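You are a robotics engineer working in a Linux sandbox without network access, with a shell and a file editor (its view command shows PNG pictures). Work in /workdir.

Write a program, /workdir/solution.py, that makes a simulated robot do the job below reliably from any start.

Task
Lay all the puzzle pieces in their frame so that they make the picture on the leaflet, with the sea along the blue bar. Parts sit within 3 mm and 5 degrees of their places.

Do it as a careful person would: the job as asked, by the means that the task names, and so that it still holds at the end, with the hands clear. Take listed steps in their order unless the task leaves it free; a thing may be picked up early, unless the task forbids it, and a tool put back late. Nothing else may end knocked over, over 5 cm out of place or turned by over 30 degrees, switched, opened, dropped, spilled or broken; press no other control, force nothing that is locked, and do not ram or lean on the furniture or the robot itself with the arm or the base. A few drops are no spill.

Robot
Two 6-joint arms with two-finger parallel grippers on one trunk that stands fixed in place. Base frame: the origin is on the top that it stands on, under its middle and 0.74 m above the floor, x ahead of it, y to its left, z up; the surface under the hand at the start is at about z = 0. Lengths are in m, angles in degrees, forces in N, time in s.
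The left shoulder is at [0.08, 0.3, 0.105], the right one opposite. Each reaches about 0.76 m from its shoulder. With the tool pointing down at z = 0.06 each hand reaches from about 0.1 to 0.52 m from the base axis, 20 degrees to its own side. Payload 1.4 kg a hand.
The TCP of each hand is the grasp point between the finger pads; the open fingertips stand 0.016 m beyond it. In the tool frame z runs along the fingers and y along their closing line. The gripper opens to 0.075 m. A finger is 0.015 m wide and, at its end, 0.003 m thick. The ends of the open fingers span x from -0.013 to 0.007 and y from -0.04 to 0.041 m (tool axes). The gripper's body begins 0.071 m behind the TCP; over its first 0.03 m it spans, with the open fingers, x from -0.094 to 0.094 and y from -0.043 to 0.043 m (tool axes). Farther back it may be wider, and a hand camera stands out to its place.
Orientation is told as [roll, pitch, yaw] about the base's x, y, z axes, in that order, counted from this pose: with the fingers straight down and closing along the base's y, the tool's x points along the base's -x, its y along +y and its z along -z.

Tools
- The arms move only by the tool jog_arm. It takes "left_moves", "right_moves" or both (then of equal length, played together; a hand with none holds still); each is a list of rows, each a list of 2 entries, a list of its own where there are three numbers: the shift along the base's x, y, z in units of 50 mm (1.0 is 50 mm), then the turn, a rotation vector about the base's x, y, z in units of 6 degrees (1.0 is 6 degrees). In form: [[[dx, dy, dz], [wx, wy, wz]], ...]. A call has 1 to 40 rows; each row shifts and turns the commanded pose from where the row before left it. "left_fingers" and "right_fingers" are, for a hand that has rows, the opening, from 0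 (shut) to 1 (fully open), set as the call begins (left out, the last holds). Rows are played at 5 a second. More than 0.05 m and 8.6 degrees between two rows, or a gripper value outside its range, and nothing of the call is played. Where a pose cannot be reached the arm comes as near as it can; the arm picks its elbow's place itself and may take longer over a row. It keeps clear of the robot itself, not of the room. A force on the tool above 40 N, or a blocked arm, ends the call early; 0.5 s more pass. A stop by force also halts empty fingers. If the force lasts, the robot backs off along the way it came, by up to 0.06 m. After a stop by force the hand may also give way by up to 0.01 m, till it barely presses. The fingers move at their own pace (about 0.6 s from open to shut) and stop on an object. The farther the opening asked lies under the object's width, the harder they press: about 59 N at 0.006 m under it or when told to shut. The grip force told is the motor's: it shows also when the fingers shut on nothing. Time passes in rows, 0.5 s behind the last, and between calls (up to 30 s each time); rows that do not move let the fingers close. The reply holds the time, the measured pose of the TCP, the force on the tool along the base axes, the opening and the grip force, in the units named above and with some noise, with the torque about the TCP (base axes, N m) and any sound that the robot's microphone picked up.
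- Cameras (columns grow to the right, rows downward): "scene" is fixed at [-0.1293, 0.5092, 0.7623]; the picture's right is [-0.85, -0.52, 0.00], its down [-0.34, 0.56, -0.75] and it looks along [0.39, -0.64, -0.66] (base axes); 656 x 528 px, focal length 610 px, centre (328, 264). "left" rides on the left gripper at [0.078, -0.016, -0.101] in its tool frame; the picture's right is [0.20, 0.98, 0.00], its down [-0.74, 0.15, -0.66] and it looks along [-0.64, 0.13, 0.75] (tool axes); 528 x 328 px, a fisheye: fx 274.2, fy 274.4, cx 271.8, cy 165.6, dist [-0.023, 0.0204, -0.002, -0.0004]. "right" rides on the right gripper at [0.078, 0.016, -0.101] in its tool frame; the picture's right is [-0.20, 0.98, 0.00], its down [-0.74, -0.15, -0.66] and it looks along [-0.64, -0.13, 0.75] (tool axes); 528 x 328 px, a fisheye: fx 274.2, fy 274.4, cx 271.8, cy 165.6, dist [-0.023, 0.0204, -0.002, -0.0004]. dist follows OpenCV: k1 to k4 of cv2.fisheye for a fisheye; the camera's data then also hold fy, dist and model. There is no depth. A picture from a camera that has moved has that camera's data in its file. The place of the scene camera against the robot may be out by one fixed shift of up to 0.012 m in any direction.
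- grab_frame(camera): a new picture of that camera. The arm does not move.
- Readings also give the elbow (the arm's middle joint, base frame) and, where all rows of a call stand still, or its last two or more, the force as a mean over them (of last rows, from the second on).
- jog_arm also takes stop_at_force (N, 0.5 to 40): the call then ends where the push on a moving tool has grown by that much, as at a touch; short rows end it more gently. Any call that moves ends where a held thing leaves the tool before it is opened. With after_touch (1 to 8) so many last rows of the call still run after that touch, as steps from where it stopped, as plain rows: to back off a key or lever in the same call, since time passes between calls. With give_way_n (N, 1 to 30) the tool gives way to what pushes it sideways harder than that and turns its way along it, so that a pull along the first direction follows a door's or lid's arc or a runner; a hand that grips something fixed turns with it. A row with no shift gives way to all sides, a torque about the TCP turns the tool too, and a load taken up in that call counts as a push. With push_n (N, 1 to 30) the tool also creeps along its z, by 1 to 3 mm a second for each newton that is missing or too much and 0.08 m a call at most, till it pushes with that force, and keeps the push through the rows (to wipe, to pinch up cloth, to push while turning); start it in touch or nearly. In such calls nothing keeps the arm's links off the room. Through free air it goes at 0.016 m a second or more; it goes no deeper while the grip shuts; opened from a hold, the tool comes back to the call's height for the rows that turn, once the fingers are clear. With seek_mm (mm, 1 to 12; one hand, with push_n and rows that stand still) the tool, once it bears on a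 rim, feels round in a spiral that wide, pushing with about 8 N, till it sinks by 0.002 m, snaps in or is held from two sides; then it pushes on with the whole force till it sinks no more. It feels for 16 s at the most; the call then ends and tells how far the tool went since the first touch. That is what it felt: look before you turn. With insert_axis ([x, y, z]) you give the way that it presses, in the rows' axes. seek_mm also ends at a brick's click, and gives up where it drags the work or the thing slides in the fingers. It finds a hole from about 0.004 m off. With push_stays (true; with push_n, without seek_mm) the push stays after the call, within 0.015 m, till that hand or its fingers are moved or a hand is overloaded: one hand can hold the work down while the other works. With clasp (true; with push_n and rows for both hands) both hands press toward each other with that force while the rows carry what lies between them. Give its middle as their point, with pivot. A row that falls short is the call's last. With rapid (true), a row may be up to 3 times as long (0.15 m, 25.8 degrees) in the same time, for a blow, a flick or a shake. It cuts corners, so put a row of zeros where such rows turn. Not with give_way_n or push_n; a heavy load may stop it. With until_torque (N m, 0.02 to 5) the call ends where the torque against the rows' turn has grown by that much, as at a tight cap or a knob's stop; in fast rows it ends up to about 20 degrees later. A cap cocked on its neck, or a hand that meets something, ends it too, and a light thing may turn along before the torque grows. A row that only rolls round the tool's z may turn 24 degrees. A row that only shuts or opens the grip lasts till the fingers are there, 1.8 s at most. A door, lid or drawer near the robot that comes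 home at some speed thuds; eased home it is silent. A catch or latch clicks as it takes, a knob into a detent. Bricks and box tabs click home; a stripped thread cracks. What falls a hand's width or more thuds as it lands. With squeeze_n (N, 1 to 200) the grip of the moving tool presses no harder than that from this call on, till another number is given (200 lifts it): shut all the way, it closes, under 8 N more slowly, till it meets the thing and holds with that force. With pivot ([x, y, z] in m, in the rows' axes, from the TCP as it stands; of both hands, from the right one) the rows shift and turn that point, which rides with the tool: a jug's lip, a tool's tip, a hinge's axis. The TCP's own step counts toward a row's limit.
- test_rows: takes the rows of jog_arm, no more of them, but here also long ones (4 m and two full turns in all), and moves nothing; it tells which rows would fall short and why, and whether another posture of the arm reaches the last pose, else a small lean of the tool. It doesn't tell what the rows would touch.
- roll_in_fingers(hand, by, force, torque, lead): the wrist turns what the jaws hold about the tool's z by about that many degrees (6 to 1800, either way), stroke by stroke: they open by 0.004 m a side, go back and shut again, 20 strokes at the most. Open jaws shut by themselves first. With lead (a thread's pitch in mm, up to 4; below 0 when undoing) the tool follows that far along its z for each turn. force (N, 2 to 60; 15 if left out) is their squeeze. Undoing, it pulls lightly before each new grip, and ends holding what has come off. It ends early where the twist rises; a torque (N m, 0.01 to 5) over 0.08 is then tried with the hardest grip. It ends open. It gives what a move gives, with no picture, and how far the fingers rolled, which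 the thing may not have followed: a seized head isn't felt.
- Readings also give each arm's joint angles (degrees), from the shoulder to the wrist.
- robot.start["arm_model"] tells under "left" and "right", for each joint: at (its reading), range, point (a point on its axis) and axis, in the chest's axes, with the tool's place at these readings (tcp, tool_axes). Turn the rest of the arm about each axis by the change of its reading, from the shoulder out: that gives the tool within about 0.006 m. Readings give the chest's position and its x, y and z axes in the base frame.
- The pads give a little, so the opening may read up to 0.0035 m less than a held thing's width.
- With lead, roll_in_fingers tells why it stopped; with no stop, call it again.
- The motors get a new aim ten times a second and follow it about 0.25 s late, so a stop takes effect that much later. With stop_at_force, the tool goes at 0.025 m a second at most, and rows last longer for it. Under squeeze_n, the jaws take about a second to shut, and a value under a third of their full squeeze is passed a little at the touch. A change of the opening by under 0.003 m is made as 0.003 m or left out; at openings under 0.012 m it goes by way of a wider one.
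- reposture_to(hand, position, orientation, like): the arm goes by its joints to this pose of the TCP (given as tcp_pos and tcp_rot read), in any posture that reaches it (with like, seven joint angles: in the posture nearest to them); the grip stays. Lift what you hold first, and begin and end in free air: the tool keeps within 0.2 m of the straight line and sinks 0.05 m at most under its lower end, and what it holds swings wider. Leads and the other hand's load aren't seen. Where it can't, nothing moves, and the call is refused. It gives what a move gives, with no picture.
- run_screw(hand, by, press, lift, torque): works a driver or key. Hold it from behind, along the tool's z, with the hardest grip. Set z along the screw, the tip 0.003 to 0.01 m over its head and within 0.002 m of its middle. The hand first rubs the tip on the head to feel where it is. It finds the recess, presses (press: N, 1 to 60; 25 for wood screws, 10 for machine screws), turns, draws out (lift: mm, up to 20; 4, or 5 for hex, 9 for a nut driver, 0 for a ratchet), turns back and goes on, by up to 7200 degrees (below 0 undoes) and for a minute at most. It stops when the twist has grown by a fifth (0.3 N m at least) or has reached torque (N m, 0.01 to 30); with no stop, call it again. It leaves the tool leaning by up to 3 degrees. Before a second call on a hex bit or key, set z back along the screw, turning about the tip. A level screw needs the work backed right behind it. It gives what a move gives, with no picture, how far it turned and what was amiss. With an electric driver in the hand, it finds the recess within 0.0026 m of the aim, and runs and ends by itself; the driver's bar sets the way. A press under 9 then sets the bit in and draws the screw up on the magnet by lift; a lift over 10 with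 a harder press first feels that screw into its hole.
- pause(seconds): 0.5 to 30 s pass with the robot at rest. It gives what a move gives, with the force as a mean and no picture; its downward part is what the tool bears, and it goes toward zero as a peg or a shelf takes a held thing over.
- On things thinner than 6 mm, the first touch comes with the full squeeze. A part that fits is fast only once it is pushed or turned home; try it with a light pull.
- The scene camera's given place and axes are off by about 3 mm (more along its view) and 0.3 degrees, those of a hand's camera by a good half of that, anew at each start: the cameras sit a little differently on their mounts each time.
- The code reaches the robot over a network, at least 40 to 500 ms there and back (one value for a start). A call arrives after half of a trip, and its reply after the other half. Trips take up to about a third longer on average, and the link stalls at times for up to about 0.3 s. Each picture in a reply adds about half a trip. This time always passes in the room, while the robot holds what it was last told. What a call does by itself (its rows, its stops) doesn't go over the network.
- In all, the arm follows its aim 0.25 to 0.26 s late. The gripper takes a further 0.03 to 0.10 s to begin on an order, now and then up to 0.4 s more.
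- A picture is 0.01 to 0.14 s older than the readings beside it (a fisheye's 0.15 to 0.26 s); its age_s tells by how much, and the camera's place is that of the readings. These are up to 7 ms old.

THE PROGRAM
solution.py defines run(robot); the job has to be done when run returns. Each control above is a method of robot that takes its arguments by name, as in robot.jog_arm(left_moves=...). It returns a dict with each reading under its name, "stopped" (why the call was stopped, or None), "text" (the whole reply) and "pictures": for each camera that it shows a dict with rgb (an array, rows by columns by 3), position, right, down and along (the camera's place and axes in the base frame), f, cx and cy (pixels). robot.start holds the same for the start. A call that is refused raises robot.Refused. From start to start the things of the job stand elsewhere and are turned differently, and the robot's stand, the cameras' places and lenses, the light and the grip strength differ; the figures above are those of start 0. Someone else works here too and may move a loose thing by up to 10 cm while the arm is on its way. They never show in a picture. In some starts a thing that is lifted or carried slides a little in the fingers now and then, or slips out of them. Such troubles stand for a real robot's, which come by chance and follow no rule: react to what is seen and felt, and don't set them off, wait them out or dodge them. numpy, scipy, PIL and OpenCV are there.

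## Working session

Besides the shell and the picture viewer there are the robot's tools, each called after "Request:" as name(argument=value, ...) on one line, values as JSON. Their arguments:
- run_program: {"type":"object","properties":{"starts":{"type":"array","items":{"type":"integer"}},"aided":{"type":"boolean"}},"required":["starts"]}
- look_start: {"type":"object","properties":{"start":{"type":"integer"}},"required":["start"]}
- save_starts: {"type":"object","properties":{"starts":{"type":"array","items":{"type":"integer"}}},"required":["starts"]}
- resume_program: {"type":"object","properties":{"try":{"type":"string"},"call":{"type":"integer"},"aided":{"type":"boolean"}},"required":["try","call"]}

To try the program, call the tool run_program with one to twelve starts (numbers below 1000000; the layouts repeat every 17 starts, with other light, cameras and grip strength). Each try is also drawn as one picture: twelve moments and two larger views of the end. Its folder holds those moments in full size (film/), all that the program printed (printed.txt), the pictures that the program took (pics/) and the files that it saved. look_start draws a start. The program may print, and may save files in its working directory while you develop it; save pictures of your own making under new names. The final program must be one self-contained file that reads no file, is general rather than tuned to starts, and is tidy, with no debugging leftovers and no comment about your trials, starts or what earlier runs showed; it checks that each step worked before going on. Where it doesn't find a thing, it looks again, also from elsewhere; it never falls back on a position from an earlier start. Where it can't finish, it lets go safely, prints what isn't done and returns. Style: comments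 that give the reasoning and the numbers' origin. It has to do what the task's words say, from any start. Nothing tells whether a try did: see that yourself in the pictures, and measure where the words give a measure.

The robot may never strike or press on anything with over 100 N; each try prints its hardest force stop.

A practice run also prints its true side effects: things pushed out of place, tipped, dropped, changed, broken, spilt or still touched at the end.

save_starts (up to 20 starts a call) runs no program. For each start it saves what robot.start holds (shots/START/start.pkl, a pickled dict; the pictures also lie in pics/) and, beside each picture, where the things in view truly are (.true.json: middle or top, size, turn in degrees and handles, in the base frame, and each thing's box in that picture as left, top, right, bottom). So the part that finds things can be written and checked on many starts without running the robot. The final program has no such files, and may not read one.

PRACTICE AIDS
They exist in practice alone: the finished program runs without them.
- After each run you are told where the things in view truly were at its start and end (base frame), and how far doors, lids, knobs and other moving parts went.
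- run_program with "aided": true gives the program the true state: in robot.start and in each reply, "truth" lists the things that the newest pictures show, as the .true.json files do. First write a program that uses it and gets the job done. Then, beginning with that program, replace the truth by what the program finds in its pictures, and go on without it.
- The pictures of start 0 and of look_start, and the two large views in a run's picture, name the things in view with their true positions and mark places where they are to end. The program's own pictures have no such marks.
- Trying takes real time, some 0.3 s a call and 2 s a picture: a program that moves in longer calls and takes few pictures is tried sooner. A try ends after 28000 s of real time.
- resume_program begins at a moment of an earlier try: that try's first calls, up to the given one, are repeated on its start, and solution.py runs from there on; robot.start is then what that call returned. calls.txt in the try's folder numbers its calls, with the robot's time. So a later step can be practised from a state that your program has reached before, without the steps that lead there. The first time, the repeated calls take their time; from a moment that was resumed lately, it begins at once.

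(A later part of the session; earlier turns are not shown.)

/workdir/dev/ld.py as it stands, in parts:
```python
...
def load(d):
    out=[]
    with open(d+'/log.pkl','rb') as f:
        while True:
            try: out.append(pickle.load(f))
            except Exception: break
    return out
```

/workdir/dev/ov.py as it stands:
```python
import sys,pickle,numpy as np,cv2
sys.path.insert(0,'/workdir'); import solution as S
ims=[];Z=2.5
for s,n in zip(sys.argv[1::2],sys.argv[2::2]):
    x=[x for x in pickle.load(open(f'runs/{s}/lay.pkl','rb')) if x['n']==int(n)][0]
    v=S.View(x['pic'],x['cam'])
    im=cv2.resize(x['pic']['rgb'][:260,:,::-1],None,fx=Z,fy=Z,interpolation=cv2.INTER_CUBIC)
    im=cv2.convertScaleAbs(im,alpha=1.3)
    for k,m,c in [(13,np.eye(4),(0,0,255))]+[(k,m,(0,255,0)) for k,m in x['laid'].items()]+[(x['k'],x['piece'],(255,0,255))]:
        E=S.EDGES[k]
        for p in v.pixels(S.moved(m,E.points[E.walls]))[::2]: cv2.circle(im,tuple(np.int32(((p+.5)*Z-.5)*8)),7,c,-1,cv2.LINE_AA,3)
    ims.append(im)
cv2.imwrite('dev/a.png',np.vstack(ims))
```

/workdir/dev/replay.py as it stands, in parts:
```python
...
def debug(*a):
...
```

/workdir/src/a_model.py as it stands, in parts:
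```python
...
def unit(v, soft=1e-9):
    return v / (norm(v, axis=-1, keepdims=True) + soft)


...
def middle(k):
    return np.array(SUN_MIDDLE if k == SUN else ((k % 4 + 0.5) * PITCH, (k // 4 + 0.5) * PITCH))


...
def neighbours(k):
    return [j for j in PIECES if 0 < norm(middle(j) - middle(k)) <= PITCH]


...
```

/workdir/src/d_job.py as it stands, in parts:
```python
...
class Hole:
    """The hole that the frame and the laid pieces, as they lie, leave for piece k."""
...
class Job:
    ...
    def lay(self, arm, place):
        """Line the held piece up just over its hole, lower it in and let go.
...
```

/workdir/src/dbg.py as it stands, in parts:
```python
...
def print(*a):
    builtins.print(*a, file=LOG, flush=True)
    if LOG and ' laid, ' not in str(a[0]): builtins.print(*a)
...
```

View /workdir/dev/a.png

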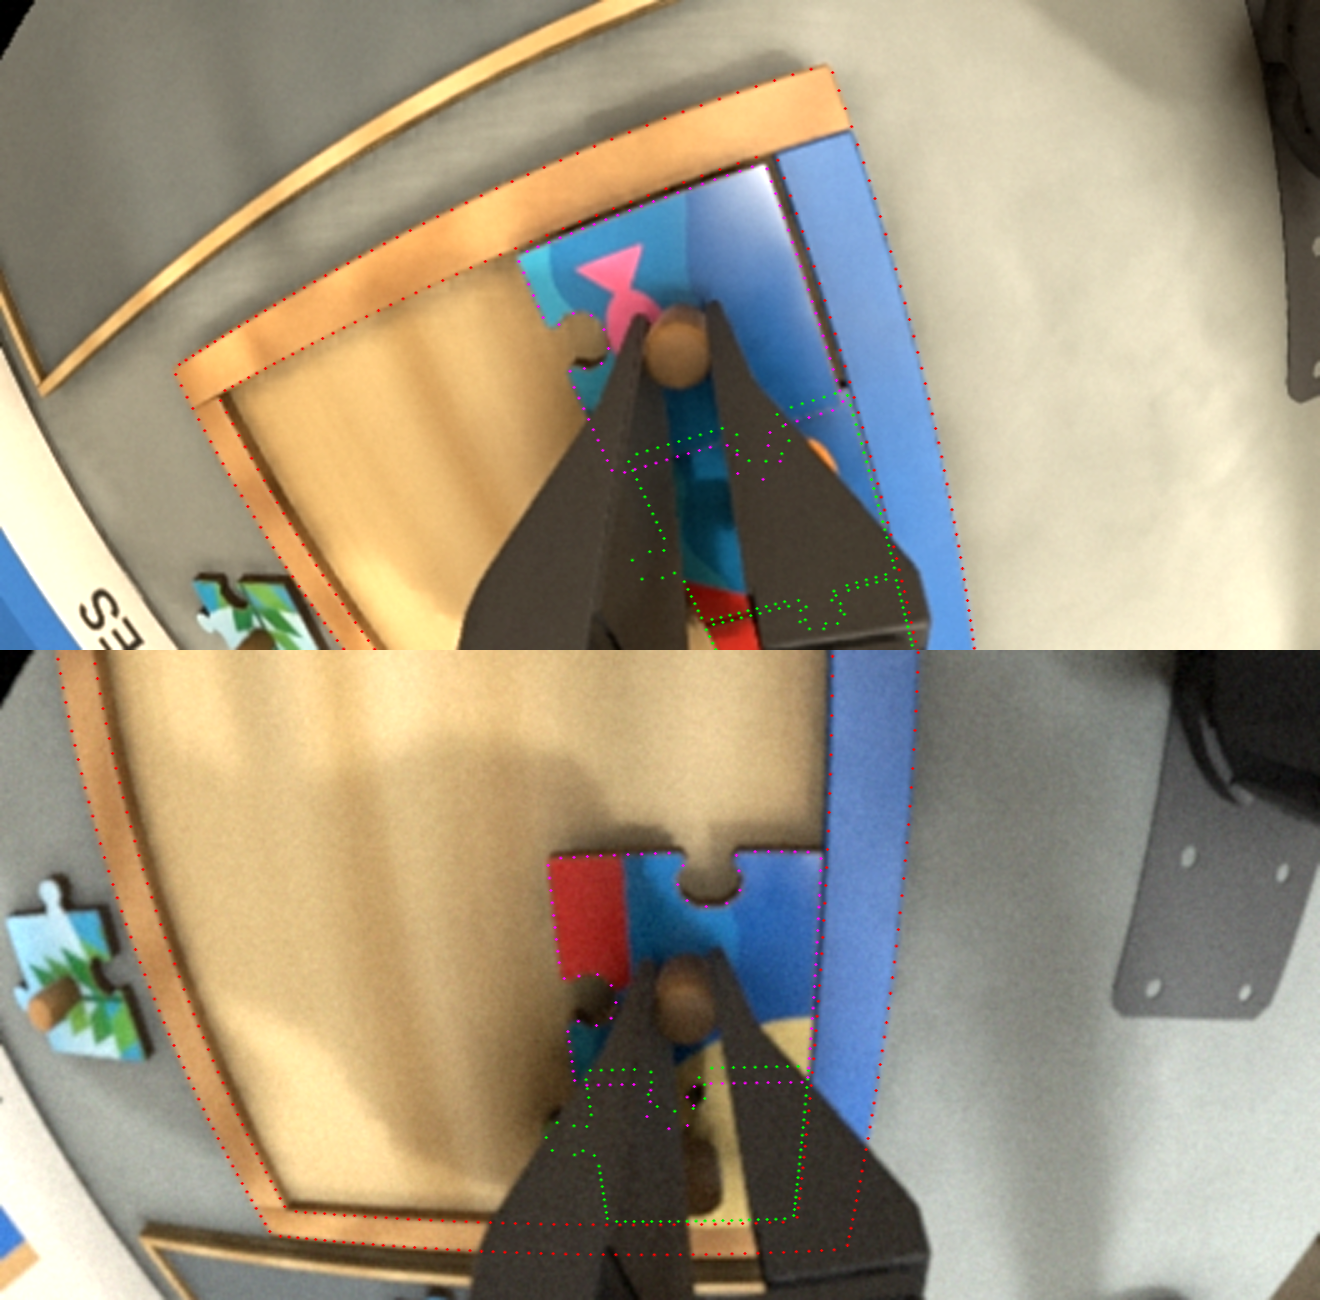

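```bash
cd /workdir && awk -F'[][ ]' '$2>=70 && $2<=400 || /^piece/' runs/013_start110/debug.txt | grep -v -E "  go |  trim|  grip|  frame|knob" | awk '!/  try/ || /height [0-9]\./' | cut -c1-140 | head -110
```

```text
piece 0 laid, 0.9 mm from its place
piece 1 laid, 1.0 mm from its place
[70 151] PICK 2 right [257.79  96.32  12.46] q [ 57.27  39.01 -16.82 -21.62   0.66 -89.84] lean 0
[74 162] LAY 2 right [ 266.56 -222.47   13.97] q [ 26.45  -0.02  36.46 -36.37   1.04  36.16]
[82 179]   dip 2.16 dq [-0.02 -0.31 -0.01  0.02 -0.01  0.14] lead 1.15
[83 179]   try 3 height 5.2 top 5.6 miss 0.56 spare 0.61 room 0.79 tilt 0.7 [ 0.87 -0.04  5.22  0.29  0.5   0.29]
[84 182]   dip 0.27 dq [-0.    0.36 -0.03  0.05  0.02  0.  ] lead 1.46
[85 182]   IN after 4 height 2.9 top 3.8 [ 1.29 -0.57  2.89 -0.26 -1.54 -0.22]
[88 185]   laid? 2 [ 1.15 -0.06  0.2 ] [ 0.94  0.82  0.82 -0.02  0.23]
piece 2 laid, 1.2 mm from its place
[92 190]   look 3:0.98 off [ 0.49 -0.49 -0.08  0.02 -0.7  -3.77]
[93 190] PICK 3 right [ 469.17 -595.05   15.66] q [-26.62  50.9  -33.71 -19.62 -12.99 106.18] lean 14
[99 204] LAY 3 right [ 261.85 -281.29   13.96] q [ 25.03   2.2   38.68 -31.7  -10.32  57.63]
[117 242]   dip 2.73 dq [-0.   -0.66 -0.15  0.17 -0.24 -0.03] lead 1.11
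[118 242]   try 8 height 6.1 top 6.5 miss 0.61 spare 0.11 room 0.56 tilt 0.5 [ 0.41  0.88  6.15  0.31  0.52 -0.  ]
[119 244]   dip 0.63 dq [-0.06  0.07 -0.45  0.45 -0.04  0.01] lead 1.76
[120 244]   try 9 height 5.5 top 5.7 miss 0.76 spare 0.11 room 0.56 tilt 0.6 [ 0.56  0.68  5.47 -0.39 -0.1  -0.06]
[121 246]   dip 0.4 dq [ 0.07 -0.11 -0.18  0.17 -0.07 -0.03] lead 1.69
[122 246]   try 10 height 5.8 top 7.0 miss 0.79 spare 0.28 room 0.56 tilt 2.0 [ 0.73  0.72  5.79 -1.15  1.29 -0.14]
[122 246]   BLOCKED
[123 249]   dip -2.13 dq [-0.01  0.43  0.06 -0.   -0.07 -0.03] lead 1.12
[130 264]   dip 2.51 dq [-0.07 -1.01 -0.35  0.31 -0.11  0.  ] lead 1.1
[131 264]   try 14 height 8.6 top 8.7 miss 0.46 spare 0.44 room 0.56 tilt 0.8 [ 0.11  1.54  8.56  0.24  0.1  -0.03]
[132 267]   dip 1.48 dq [ 0.01 -0.03 -0.99  0.99 -0.12 -0.  ] lead 2.11
[133 267]   try 15 height 8.8 top 9.7 miss 0.83 spare 0.02 room 0.56 tilt 2.5 [ 0.37  1.75  8.77 -1.18 -0.73 -0.1 ]
[134 269]   dip 1.67 dq [-0.02 -0.26 -0.95  0.98 -0.13 -0.  ] lead 2.14
[135 269]   try 16 height 8.9 top 10.6 miss 1.09 spare -0.25 room 0.56 tilt 3.8 [ 0.51  1.95  8.86 -2.34 -1.36 -0.14]
[135 269]   BLOCKED
[137 274]   try 17 height 9.6 top 11.4 miss 1.32 spare -0.75 room 0.56 tilt 1.1 [-0.98  3.06  9.61  1.89  1.83  0.16]
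[139 278]   try 18 height 9.7 top 11.4 miss 0.63 spare -0.12 room 0.56 tilt 1.0 [-0.7   2.5   9.72  1.9   1.57  0.16]
[142 284]   dip 2.31 dq [-0.06 -0.86 -0.62  0.56 -0.03  0.  ] lead 1.1
[143 284]   try 20 height 8.4 top 9.2 miss 0.38 spare 0.53 room 0.56 tilt 0.7 [0.11 1.29 8.4  0.68 0.99 0.12]
[144 286]   dip 1.51 dq [-0.03  0.   -0.99  0.86 -0.05  0.05] lead 1.96
[145 286]   try 21 height 8.7 top 9.4 miss 0.67 spare 0.15 room 0.56 tilt 2.1 [ 0.36  1.47  8.65 -1.22  0.26  0.07]
[146 288]   dip 1.56 dq [ 0.04 -0.41 -0.82  0.9  -0.16  0.  ] lead 1.96
[147 288]   try 22 height 8.8 top 10.0 miss 0.90 spare -0.12 room 0.56 tilt 3.3 [ 0.55  1.69  8.82 -2.34 -0.1   0.09]
[147 288]   BLOCKED
[150 296]   dip 2.42 dq [-0.06 -1.18 -0.59  0.51 -0.04  0.05] lead 1.1
piece 3: it does not go into its hole
[151 296] SETDOWN 3 right [152. -32.   8.] q [ 52.61  20.57  20.39 -30.04  16.74 -56.98]
[154 302]   look  off [ 0.28 -1.02  0.38  0.16 -0.51 -3.99]
[158 308]   look 3:0.99 off [ 0.28 -1.02  0.38  0.16 -0.51 -3.99]
[162 312]   unsure 1 0.76 0.81 [ 263.52 -176.87   13.36]
[162 312]   unsure 2 0.74 0.86 [ 263.46 -235.1    13.38]
[162 312]   look 3:1.00 11:0.95 off [-0.01 -0.89  0.25  0.14 -0.5  -3.93]
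[163 312] PICK 3 right [147.72 -26.99   9.33] q [ 65.8   14.49  21.05 -35.04   0.5  -40.72] lean 0
[167 323] LAY 3 right [ 259.88 -285.39   14.01] q [ 16.66 -12.23  46.34 -32.55   0.63  97.64]
[178 355]   try 4 height 9.2 top 10.1 miss 1.36 spare -0.15 room 0.56 tilt 0.8 [ 0.73  2.69  9.24  0.99  0.79 -0.13]
[180 363]   try 5 height 9.2 top 10.4 miss 0.65 spare -0.03 room 0.56 tilt 0.6 [-0.1   2.26  9.19  1.65  0.81 -0.1 ]
[182 368]   try 6 height 8.7 top 9.7 miss 2.12 spare -0.86 room 0.56 tilt 1.2 [ 0.14 -0.54  8.71  0.42  1.49  0.15]
[184 373]   try 7 height 8.3 top 9.4 miss 0.59 spare -0.12 room 0.56 tilt 1.2 [-0.12  1.9   8.35  0.75  1.44  0.07]
[186 380]   try 8 height 9.0 top 10.1 miss 0.41 spare 0.32 room 0.56 tilt 1.2 [0.05 1.24 8.99 0.81 1.46 0.06]
[187 383]   dip 1.63 dq [-0.14 -0.71 -0.08  0.06 -0.03  0.06] lead 1.11
[188 383]   try 9 height 6.0 top 7.5 miss 0.97 spare -0.56 room 0.56 tilt 2.0 [ 0.02  0.9   5.97  1.39  1.76 -0.27]
[188 383]   BLOCKED
[189 386]   dip -1.91 dq [ 0.08 -0.15 -0.05 -0.01  0.   -0.02] lead 1.12
[198 409]   dip 1.88 dq [ 0.11 -0.63 -0.11  0.06 -0.04  0.08] lead 1.11
[199 409]   try 14 height 8.1 top 8.6 miss 1.08 spare 0.07 room 0.56 tilt 1.6 [ 0.74  0.58  8.11 -0.94  0.05 -0.14]
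[200 412]   dip 1.21 dq [-0.11 -0.3  -0.45  0.13 -0.07  0.  ] lead 1.74
[201 412]   try 15 height 6.3 top 7.8 miss 1.27 spare -0.42 room 0.56 tilt 2.3 [ 0.28  1.12  6.29 -0.34  2.17 -0.7 ]
[201 412]   BLOCKED
[202 418]   dip -1.81 dq [ 0.04 -0.22 -0.05 -0.06 -0.15 -0.13] lead 1.12
[207 429]   dip 2.51 dq [ 0.14 -0.98 -0.09  0.06 -0.03 -0.03] lead 1.11
[208 429]   try 18 height 6.9 top 7.8 miss 1.13 spare -0.83 room 0.56 tilt 0.9 [-0.78  0.95  6.89  0.36  1.32 -0.11]
[208 429]   BLOCKED
[209 432]   dip -1.64 dq [ 0.08 -0.15 -0.04 -0.08 -0.14 -0.07] lead 1.12
[216 449]   dip 2.61 dq [ 0.02 -0.45 -0.22  0.04 -0.33 -0.  ] lead 1.1
[217 449]   try 22 height 5.7 top 7.6 miss 1.59 spare -0.96 room 0.56 tilt 2.5 [ 0.05  0.63  5.65  1.81  2.32 -1.34]
[217 449]   BLOCKED
[218 451]   dip -2.06 dq [ 0.03 -0.05 -0.14 -0.05 -0.05 -0.01] lead 1.12
piece 3: it does not go into its hole
[222 461] SETDOWN 3 right [260.  72.   8.] q [ 56.54  30.4    0.25 -33.67   8.64 -95.1 ]
[225 468]   look 12:1.00 8:1.00 6:0.96 off [-3.83 -0.01 -0.7   0.31 -0.42 -3.73]
[229 475]   look 12:1.00 3:0.99 8:1.00 6:0.95 off [-3.73 -0.01 -0.7   0.31 -0.42 -3.72]
[233 484]   look 12:1.00 8:1.00 3:0.99 off [-3.75  0.   -0.71  0.31 -0.43 -3.72]
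[234 484] PICK 3 right [255.58  64.54  17.51] q [ 71.1   38.21 -16.08 -21.73   0.43  65.45] lean 0
[236 491]   TILTED 3 [ 1.33 -0.62  0.61  1.03  5.52 -0.26]
[238 493] LAY 3 right [ 264.79 -296.23   13.97] q [ -8.54  -1.52  39.42 -32.06   2.72 -57.72]
piece 3: it does not go into its hole
[289 607] SETDOWN 3 right [172.  -8.   8.] q [ 65.81  23.08  10.85 -29.64   3.19 -37.05]
[292 614]   look  off [-3.69  0.09 -0.73  0.12 -0.54 -3.6 ]
[296 620]   look 3:0.99 off [-3.69  0.09 -0.73  0.12 -0.55 -3.6 ]
[300 626]   look 2:0.95 5:0.97 off [-3.7   0.1  -0.74  0.11 -0.54 -3.59]
[301 626] PICK 2 right [ 270.79 -244.15   14.84] q [ 18.61   1.85  34.11 -35.44   0.54   3.91] lean 0
[307 642] LAY 2 right [ 269.58 -240.04   13.98] q [ 19.7    1.95  34.39 -36.09   0.41   3.34]
[351 749]   dip 1.79 dq [-0.12 -0.31 -0.07  0.1   0.07  0.02] lead 1.15
[352 749]   try 21 height 6.3 top 6.8 miss 0.73 spare -0.76 room -0.34 tilt 0.9 [ 1.52  0.5   6.29 -0.96  0.12 -0.08]
[353 752]   dip 0.58 dq [ 0.01 -0.05 -0.42  0.39 -0.04 -0.01] lead 1.46
[354 752]   try 22 height 6.2 top 7.0 miss 0.66 spare -0.78 room -0.31 tilt 1.5 [ 1.48  0.5   6.19 -1.55  0.16 -0.06]
[355 754]   dip 0.61 dq [ 0.18  0.12 -0.57  0.54  0.04  0.02] lead 1.5
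[356 754]   try 23 height 6.1 top 7.2 miss 0.62 spare -0.73 room -0.33 tilt 2.0 [ 1.49  0.56  6.1  -2.05  0.26 -0.11]
[356 754]   BLOCKED
[357 758]   dip -1.71 dq [-0.03  0.53 -0.08  0.06  0.    0.03] lead 1.16
piece 2: it does not go into its hole
[359 762] SETDOWN 2 right [ 188. -104.    8.] q [ 68.27   2.24  35.5  -37.54   0.73  49.15]
[362 769]   look 8:0.99 11:0.96 off [-3.33  0.13 -0.73  0.01 -0.58 -3.53]
[366 776]   look 2:0.99 8:1.00 11:0.97 3:0.97 off [-3.18  0.15 -0.75  0.01 -0.58 -3.51]
[370 782]   look 1:0.99 7:0.94 off [-3.18  0.15 -0.75  0.01 -0.59 -3.51]
[371 782] PICK 1 right [ 275.43 -184.68   15.64] q [ 40.8    1.49  34.25 -35.15   0.59  65.46] lean 0
[375 792] LAY 1 right [ 272.57 -182.31   13.96] q [ 41.57   1.72  34.57 -35.88   0.39  62.32]
[383 807]   dip 1.78 dq [ 0.03 -0.49  0.07 -0.01  0.03  0.08] lead 1.24
[384 807]   try 3 height 6.1 top 6.2 miss 0.57 spare 0.58 room 0.84 tilt 0.1 [ 0.22 -0.04  6.07  0.07  0.21  0.48]
[385 809]   dip 0.46 dq [-0.08  0.24 -0.01 -0.07 -0.12  0.08] lead 1.74
[386 809]   IN after 4 height 2.7 top 4.3 [ 0.28 -0.16  2.72 -1.24  2.16  0.65]
[389 813]   laid? 1 [ 0.9  -0.22  0.6 ] [0.88 0.96 0.96 0.13 0.33]
piece 1 laid, 0.9 mm from its place
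[393 816]   look 2:0.98 3:0.98 8:0.97 off [-3.08  0.13 -0.72 -0.   -0.58 -3.48]
[394 816] PICK 2 right [ 184.01 -109.02    7.79] q [ 65.39   3.18  34.4  -36.98   0.58  31.06] lean 0
[398 827] LAY 2 right [ 269.11 -237.82   13.95] q [ 16.58   1.71  34.3  -34.7    0.28 -13.18]
piece 2 laid, 0.6 mm from its place
```

```bash
cd /workdir && awk -F'[][ ]' '$2>=112 && $2<=150' runs/013_start110/debug.txt | grep -E "  grip|  frame" | paste - - | cut -c1-200 | sed 's/  */ /g'; python3 dev/ov.py 013_start110 120 013_start110 135
```

```text
[112 232] grip 3 [-0.01 0. 0.07 0.09 0.16 0.04] [ 0.53 -0.27 18.89] 0.9 11.6	[112 232] frame [ 316.69 -200.46 13.66] [-90.1 0.54 0.5 0.98 0.98] [0.09 0.06 0.36]
[114 236] grip 3 [-0.05 -0.04 0.11 0.04 0.06 0.02] [ 0.48 -0.3 19. ] 0.89 11.6	[114 236] frame [ 316.49 -200.96 13.59] [-90.19 0.57 0.51 0.99 0.97] [0.09 0.06 0.34]
[116 240] grip 3 [ 0.04 0.02 -0.14 -0.14 -0.21 -0.03] [ 0.52 -0.29 18.86] 0.9 11.6	[116 240] frame [ 316.15 -200.79 13.59] [-90.14 0.51 0.51 0.98 0.98] [0.09 0.06 0.35]
[118 242] grip 3 [-0.34 0.02 0.34 0.62 -0.78 0.14] [ 0.18 -0.27 19.2 ] 0.95 11.8	[118 242] frame [ 315.78 -201.21 13.43] [-90.19 0.4 0.44 0.93 0.87] [0.12 0.07 0.41]
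[120 244] grip 3 [-0.17 0.12 0.18 -0.16 0.16 0.03] [ 0.01 -0.14 19.38] 0.95 12.0	[120 244] frame [ 315.78 -201.57 13.85] [-90.29 0.24 0.43 0.94 0.93] [0.13 0.06 0.4 ]
[122 246] grip 3 [ 0.01 -0.02 -0.54 -0.85 -1.44 -0.13] [ 0.02 -0.17 18.84] 0.92 12.0	[122 246] frame [ 315.72 -201.46 13.95] [-90.31 0.26 0.42 0.96 0.94] [0.14 0.06 0.4 ]
[125 253] grip 3 [-0.16 -0.19 0.1 -0.07 -1.71 0.2 ] [-0.14 -0.36 18.94] 0.91 12.0	[125 253] frame [ 315.45 -201.37 13.64] [-90.18 0.55 0.51 0.97 0.96] [0.1 0.06 0.33]
[127 258] grip 3 [ 0.11 0.08 -0.18 -0.02 0.09 0.02] [-0.04 -0.28 18.77] 0.91 12.0	[127 258] frame [ 315.17 -201.35 13.81] [-90.1 0.58 0.49 0.98 0.97] [0.1 0.05 0.38]
[129 262] grip 3 [ 0.06 0.02 -0.03 -0.07 0.2 -0.03] [ 0.03 -0.26 18.73] 0.91 12.0	[129 262] frame [ 315.28 -201.21 14.08] [-90.15 0.47 0.49 0.98 0.96] [0.1 0.05 0.38]
[131 264] grip 3 [ 0.16 0.03 -0.26 -0.44 -0.22 -0.12] [ 0.19 -0.23 18.47] 0.92 12.0	[131 264] frame [ 315.56 -201.53 13.7 ] [-90.23 0.28 0.45 0.97 0.95] [0.11 0.06 0.42]
[133 267] grip 3 [-0.08 0.06 0.11 0.19 0.07 0.13] [ 0.11 -0.17 18.58] 0.91 12.0	[133 267] frame [ 315.36 -201.69 13.56] [-90.22 0.51 0.44 0.96 0.95] [0.13 0.06 0.39]
[135 269] grip 3 [-0.12 0.03 -0.04 -0.05 -0.18 0.06] [-0.01 -0.14 18.54] 0.91 12.0	[135 269] frame [ 315.13 -201.96 13.37] [-90.24 0.45 0.43 0.97 0.97] [0.15 0.06 0.4 ]
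[137 274] grip 3 [-0.17 -0.11 0.21 0.07 -0.79 0.07] [-0.19 -0.25 18.75] 0.92 12.0	[137 274] frame [ 315.73 -202.02 13.63] [-90.32 0.66 0.49 0.97 0.96] [0.1 0.05 0.37]
[139 278] grip 3 [0.01 0.01 0.05 0.14 0.12 0.05] [-0.18 -0.24 18.8 ] 0.91 12.0	[139 278] frame [ 315.72 -201.92 13.57] [-90.27 0.55 0.49 0.96 0.94] [0.1 0.05 0.38]
[141 282] grip 3 [ 0.05 0.02 -0.05 0.02 0. 0.03] [-0.12 -0.22 18.76] 0.92 12.0	[141 282] frame [ 315.63 -202.15 13.75] [-90.31 0.6 0.48 0.96 0.94] [0.1 0.05 0.39]
[143 284] grip 3 [ 0.08 0.02 -0.11 -0.12 -0.12 -0.02] [-0.04 -0.2 18.64] 0.91 12.0	[143 284] frame [ 315.52 -202.41 13.4 ] [-90.35 0.43 0.46 0.96 0.96] [0.11 0.06 0.39]
[145 286] grip 3 [ 0.02 0.07 -0.22 -0.49 0. -0.1 ] [-0.03 -0.13 18.43] 0.9 12.0	[145 286] frame [ 315.62 -202.26 13.25] [-90.35 0.51 0.44 0.97 0.97] [0.13 0.06 0.39]
[147 288] grip 3 [-0.08 0.04 -0.05 -0.14 -0.25 -0.05] [-0.11 -0.09 18.37] 0.9 12.0	[147 288] frame [ 315.16 -202.39 13.27] [-90.3 0.54 0.43 0.96 0.95] [0.15 0.06 0.39]
[149 294] grip 3 [-0.1 -0.1 0.27 0.29 -0.53 0.07] [-0.21 -0.19 18.64] 0.93 12.0	[149 294] frame [ 315.61 -202.39 13.64] [-90.35 0.81 0.48 0.96 0.94] [0.1 0.05 0.39]
```

View /workdir/dev/a.png

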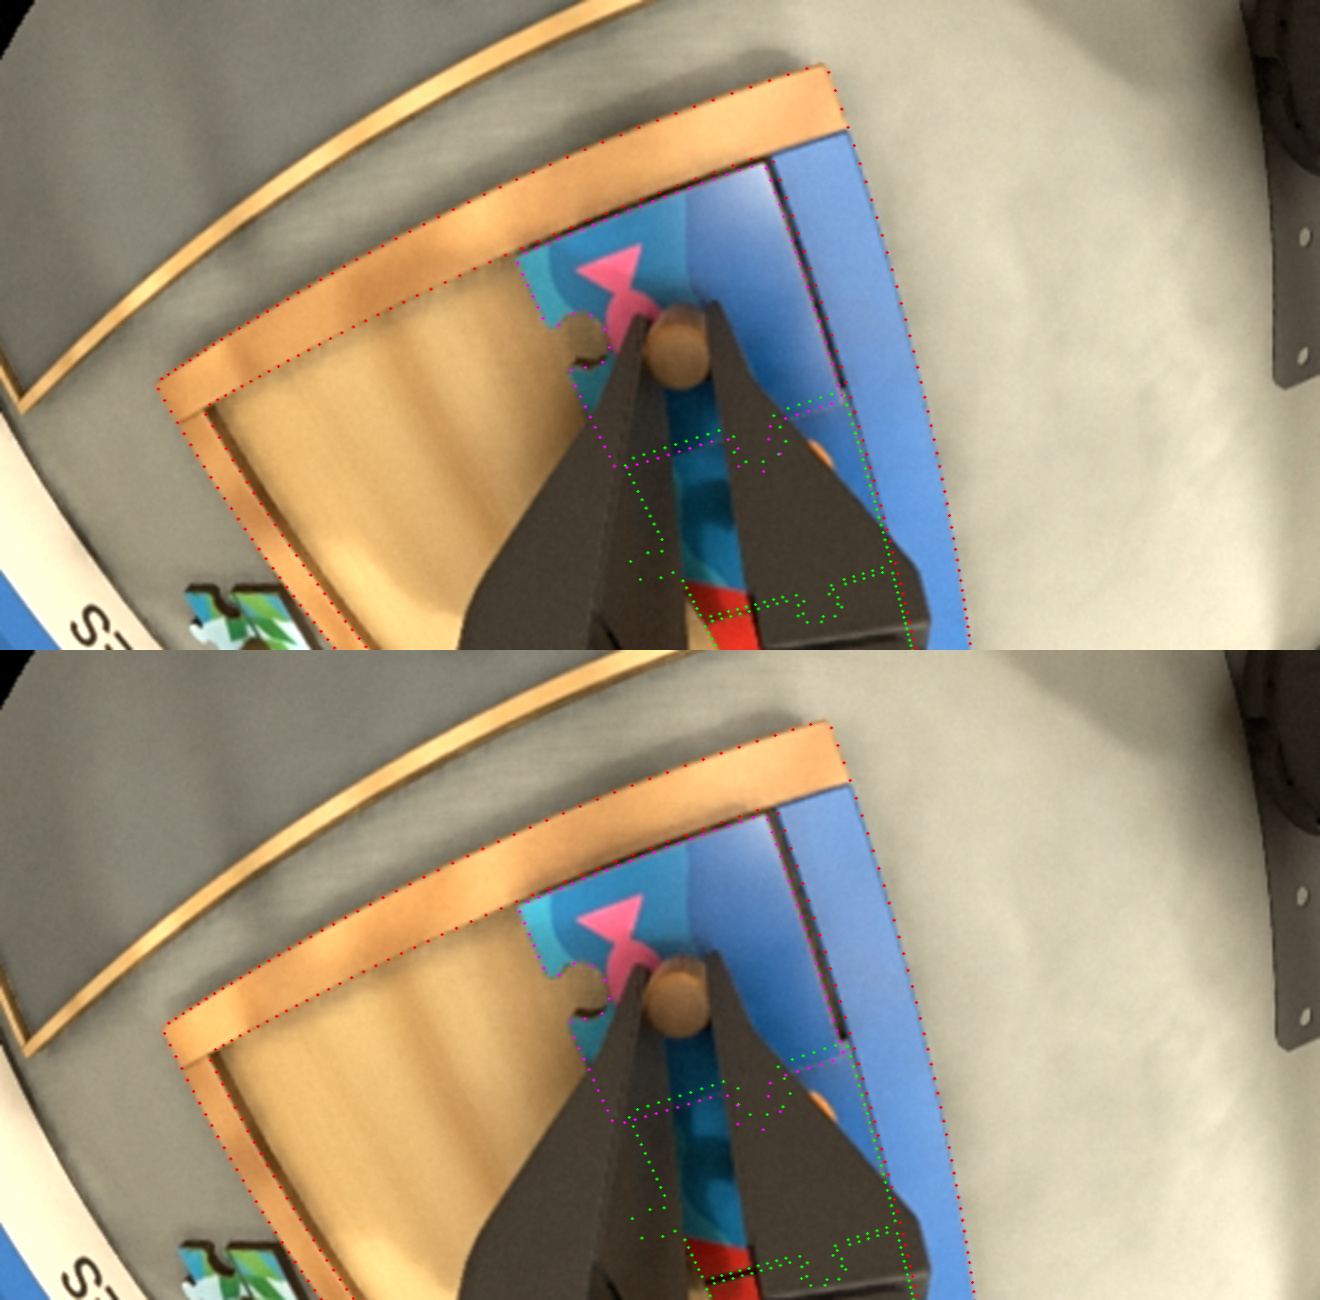

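```bash
cd /workdir && export OMP_NUM_THREADS=1 OPENBLAS_NUM_THREADS=1; (ls -d runs/012_* | xargs -P2 -n1 python3 dev/replay.py) 2>&1 | tail -6; cat > dev/an3.py <<'EOF'
import sys,pickle,glob,numpy as np
sys.path.insert(0,'/workdir'); import solution as S
np.set_printoptions(precision=2,suppress=True,linewidth=200)
R=[]
for d in sorted(sum((glob.glob(f'runs/{p}_*') for p in sys.argv[1:]),[])):
    L=pickle.load(open(d+'/lay.pkl','rb')); first=True
    for i,x in enumerate(L):
        if x.get('attempt')==0: first=True
        if x['kind'] in('IN','BLOCKED') and first:
            first=False;k=x['k']
            v=S.unit(x['piece'][:2,3]-x['cam'][:2,3]); nb=[j for j in S.neighbours(k) if j in x['laid']]
            hide=max([v@S.unit(S.middle(j)-S.middle(k)) for j in nb],default=-1)
            R.append((x['kind']=='BLOCKED',k,hide,S.Hole(k,x['laid']).room,len(nb),len(x['laid']),*v,x['attempt']))
R=np.array(R);R=R[R[:,1]!=12]
print(len(R),R[:,0].sum())
for name,c,bins in(('hide',2,(-1.1,-.99,0,.5,.8,1.01)),('room',3,(-1,.3,.5,.7,.9,2)),('k',1,range(13)),('nb',4,range(6)),('vx',6,(-1,-.7,-.3,.3,.7,1))):
    print(name,' '.join(f'[{a}: {int(R[m,0].sum())}/{m.sum()}]' for a,b in zip(bins,bins[1:]) for m in[(R[:,c]>=a)&(R[:,c]<b)]))
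EOF
python3 dev/an3.py 012 013
```

```text
diverged (66, 'jog_arm', 'grab_frame')
runs/012_start15 66 12
diverged (19, 'jog_arm', 'grab_frame')
runs/012_start3 19 0
diverged (48, 'jog_arm', 'grab_frame')
runs/012_start8 48 7
161 14.0
hide [-1.1: 0/27] [-0.99: 1/56] [0: 3/31] [0.5: 3/15] [0.8: 7/32]
room [-1: 3/7] [0.3: 1/11] [0.5: 4/31] [0.7: 3/64] [0.9: 3/48]
k [0: 1/16] [1: 4/17] [2: 1/15] [3: 5/15] [4: 0/13] [5: 1/12] [6: 0/12] [7: 1/12] [8: 0/12] [9: 0/12] [10: 1/13] [11: 0/12]
nb [0: 0/25] [1: 9/62] [2: 5/63] [3: 0/9] [4: 0/2]
vx [-1: 8/46] [-0.7: 1/14] [-0.3: 2/21] [0.3: 3/20] [0.7: 0/60]
```

```bash
cd /workdir && cat > dev/an4.py <<'EOF'
import sys,re,glob,os,numpy as np
np.set_printoptions(precision=2,suppress=True,linewidth=200)
num=lambda s:[float(x) for x in re.findall(r'-?\d+\.?\d*',s)]
A=[];B=[];H=[]
for d in sorted(sum((glob.glob(f'runs/{p}_*') for p in sys.argv[1:]),[])):
    f=d+'/debug.txt' if os.path.exists(d+'/debug.txt') else d+'/printed.txt'
    seq=[];mine=[]
    for l in open(f):
        if ' LAY ' in l: q=num(l.split('q [')[1]); seq=[]
        elif '  dip ' in l:
            v=num(l.split('dip')[1])
            if v[0]>0: seq.append(v)
        elif 'BLOCKED' in l: seq=[]
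        elif 'IN after' in l and seq:
            h=num(l.split('IN after')[1])[1]; H.append((len(seq),h))
            A.append((q[1],seq[0][2],seq[0][7]));mine.append(seq[0][2])
            B+= [(s[0],s[2]) for s in seq[1:2]]
    print(d[5:],round(np.mean(mine),2),round(np.std(mine),2),end='; ')
A=np.array(A);B=np.array(B);H=np.array(H);print()
for a,b in zip((-30,-5,2,8,15,22),(-5,2,8,15,22,60)):
    m=(A[:,0]>=a)&(A[:,0]<b);print(a,m.sum(),A[m,1].mean().round(2),A[m,1].std().round(2),A[m,2].mean().round(2))
print('second',len(B),B.mean(0),B.std(0))
for n in(1,2,3):print(n,(H[:,0]==n).sum(),np.percentile(H[H[:,0]==n,1],(5,25,50,75,95)))
EOF
python3 dev/an4.py 011 012 013
```

```text
011_start11 -0.05 0.15; 011_start12 0.02 0.23; 011_start14 -0.0 0.27; 011_start5 0.2 0.18; 011_start6 -0.05 0.15; 011_start9 -0.06 0.19; 012_start1 0.01 0.16; 012_start13 0.07 0.16; 012_start15 0.09 0.2; 012_start2 0.17 0.21; 012_start3 -0.0 0.22; 012_start8 -0.02 0.19; 013_start102 -0.01 0.22; 013_start106 -0.01 0.17; 013_start109 0.1 0.2; 013_start110 -0.02 0.23; 013_start111 -0.05 0.2; 013_start112 0.09 0.21; 013_start115 0.02 0.32; 013_start117 0.12 0.18; 013_start118 -0.12 0.25; 013_start120 0.05 0.21; 013_start121 0.01 0.21; 013_start122 0.05 0.31; 
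-30 51 -0.01 0.26 1.09
-5 58 0.01 0.18 1.21
2 79 0.0 0.23 1.31
8 79 0.09 0.19 1.42
15 53 0.03 0.25 1.5
22 47 -0.05 0.2 1.57
second 55 [0.36 0.19] [0.16 0.24]
1 312 [1.85 3.1  3.7  4.3  4.7 ]
2 55 [0.77 2.5  3.1  3.75 4.63]Traceback (most recent call last):
  File "/workdir/dev/an4.py", line 23, in <module>
    for n in(1,2,3):print(n,(H[:,0]==n).sum(),np.percentile(H[H[:,0]==n,1],(5,25,50,75,95)))
                                              ~~~~~~~~~~~~~^^^^^^^^^^^^^^^^^^^^^^^^^^^^^^^^
    return _quantile_unchecked(
        a, q, axis, out, overwrite_input, method, keepdims, weights)
    return _ureduce(a,
                    func=_quantile_ureduce_func,
    ...<5 lines>...
                    overwrite_input=overwrite_input,
                    method=method)
    r = func(a, **kwargs)
    result = _quantile(arr,
                       quantiles=q,
    ...<2 lines>...
                       out=out,
                       weights=wgt)
    slices_having_nans = np.isnan(arr[-1, ...])
                                  ~~~^^^^^^^^^
IndexError: index -1 is out of bounds for axis 0 with size 0
```

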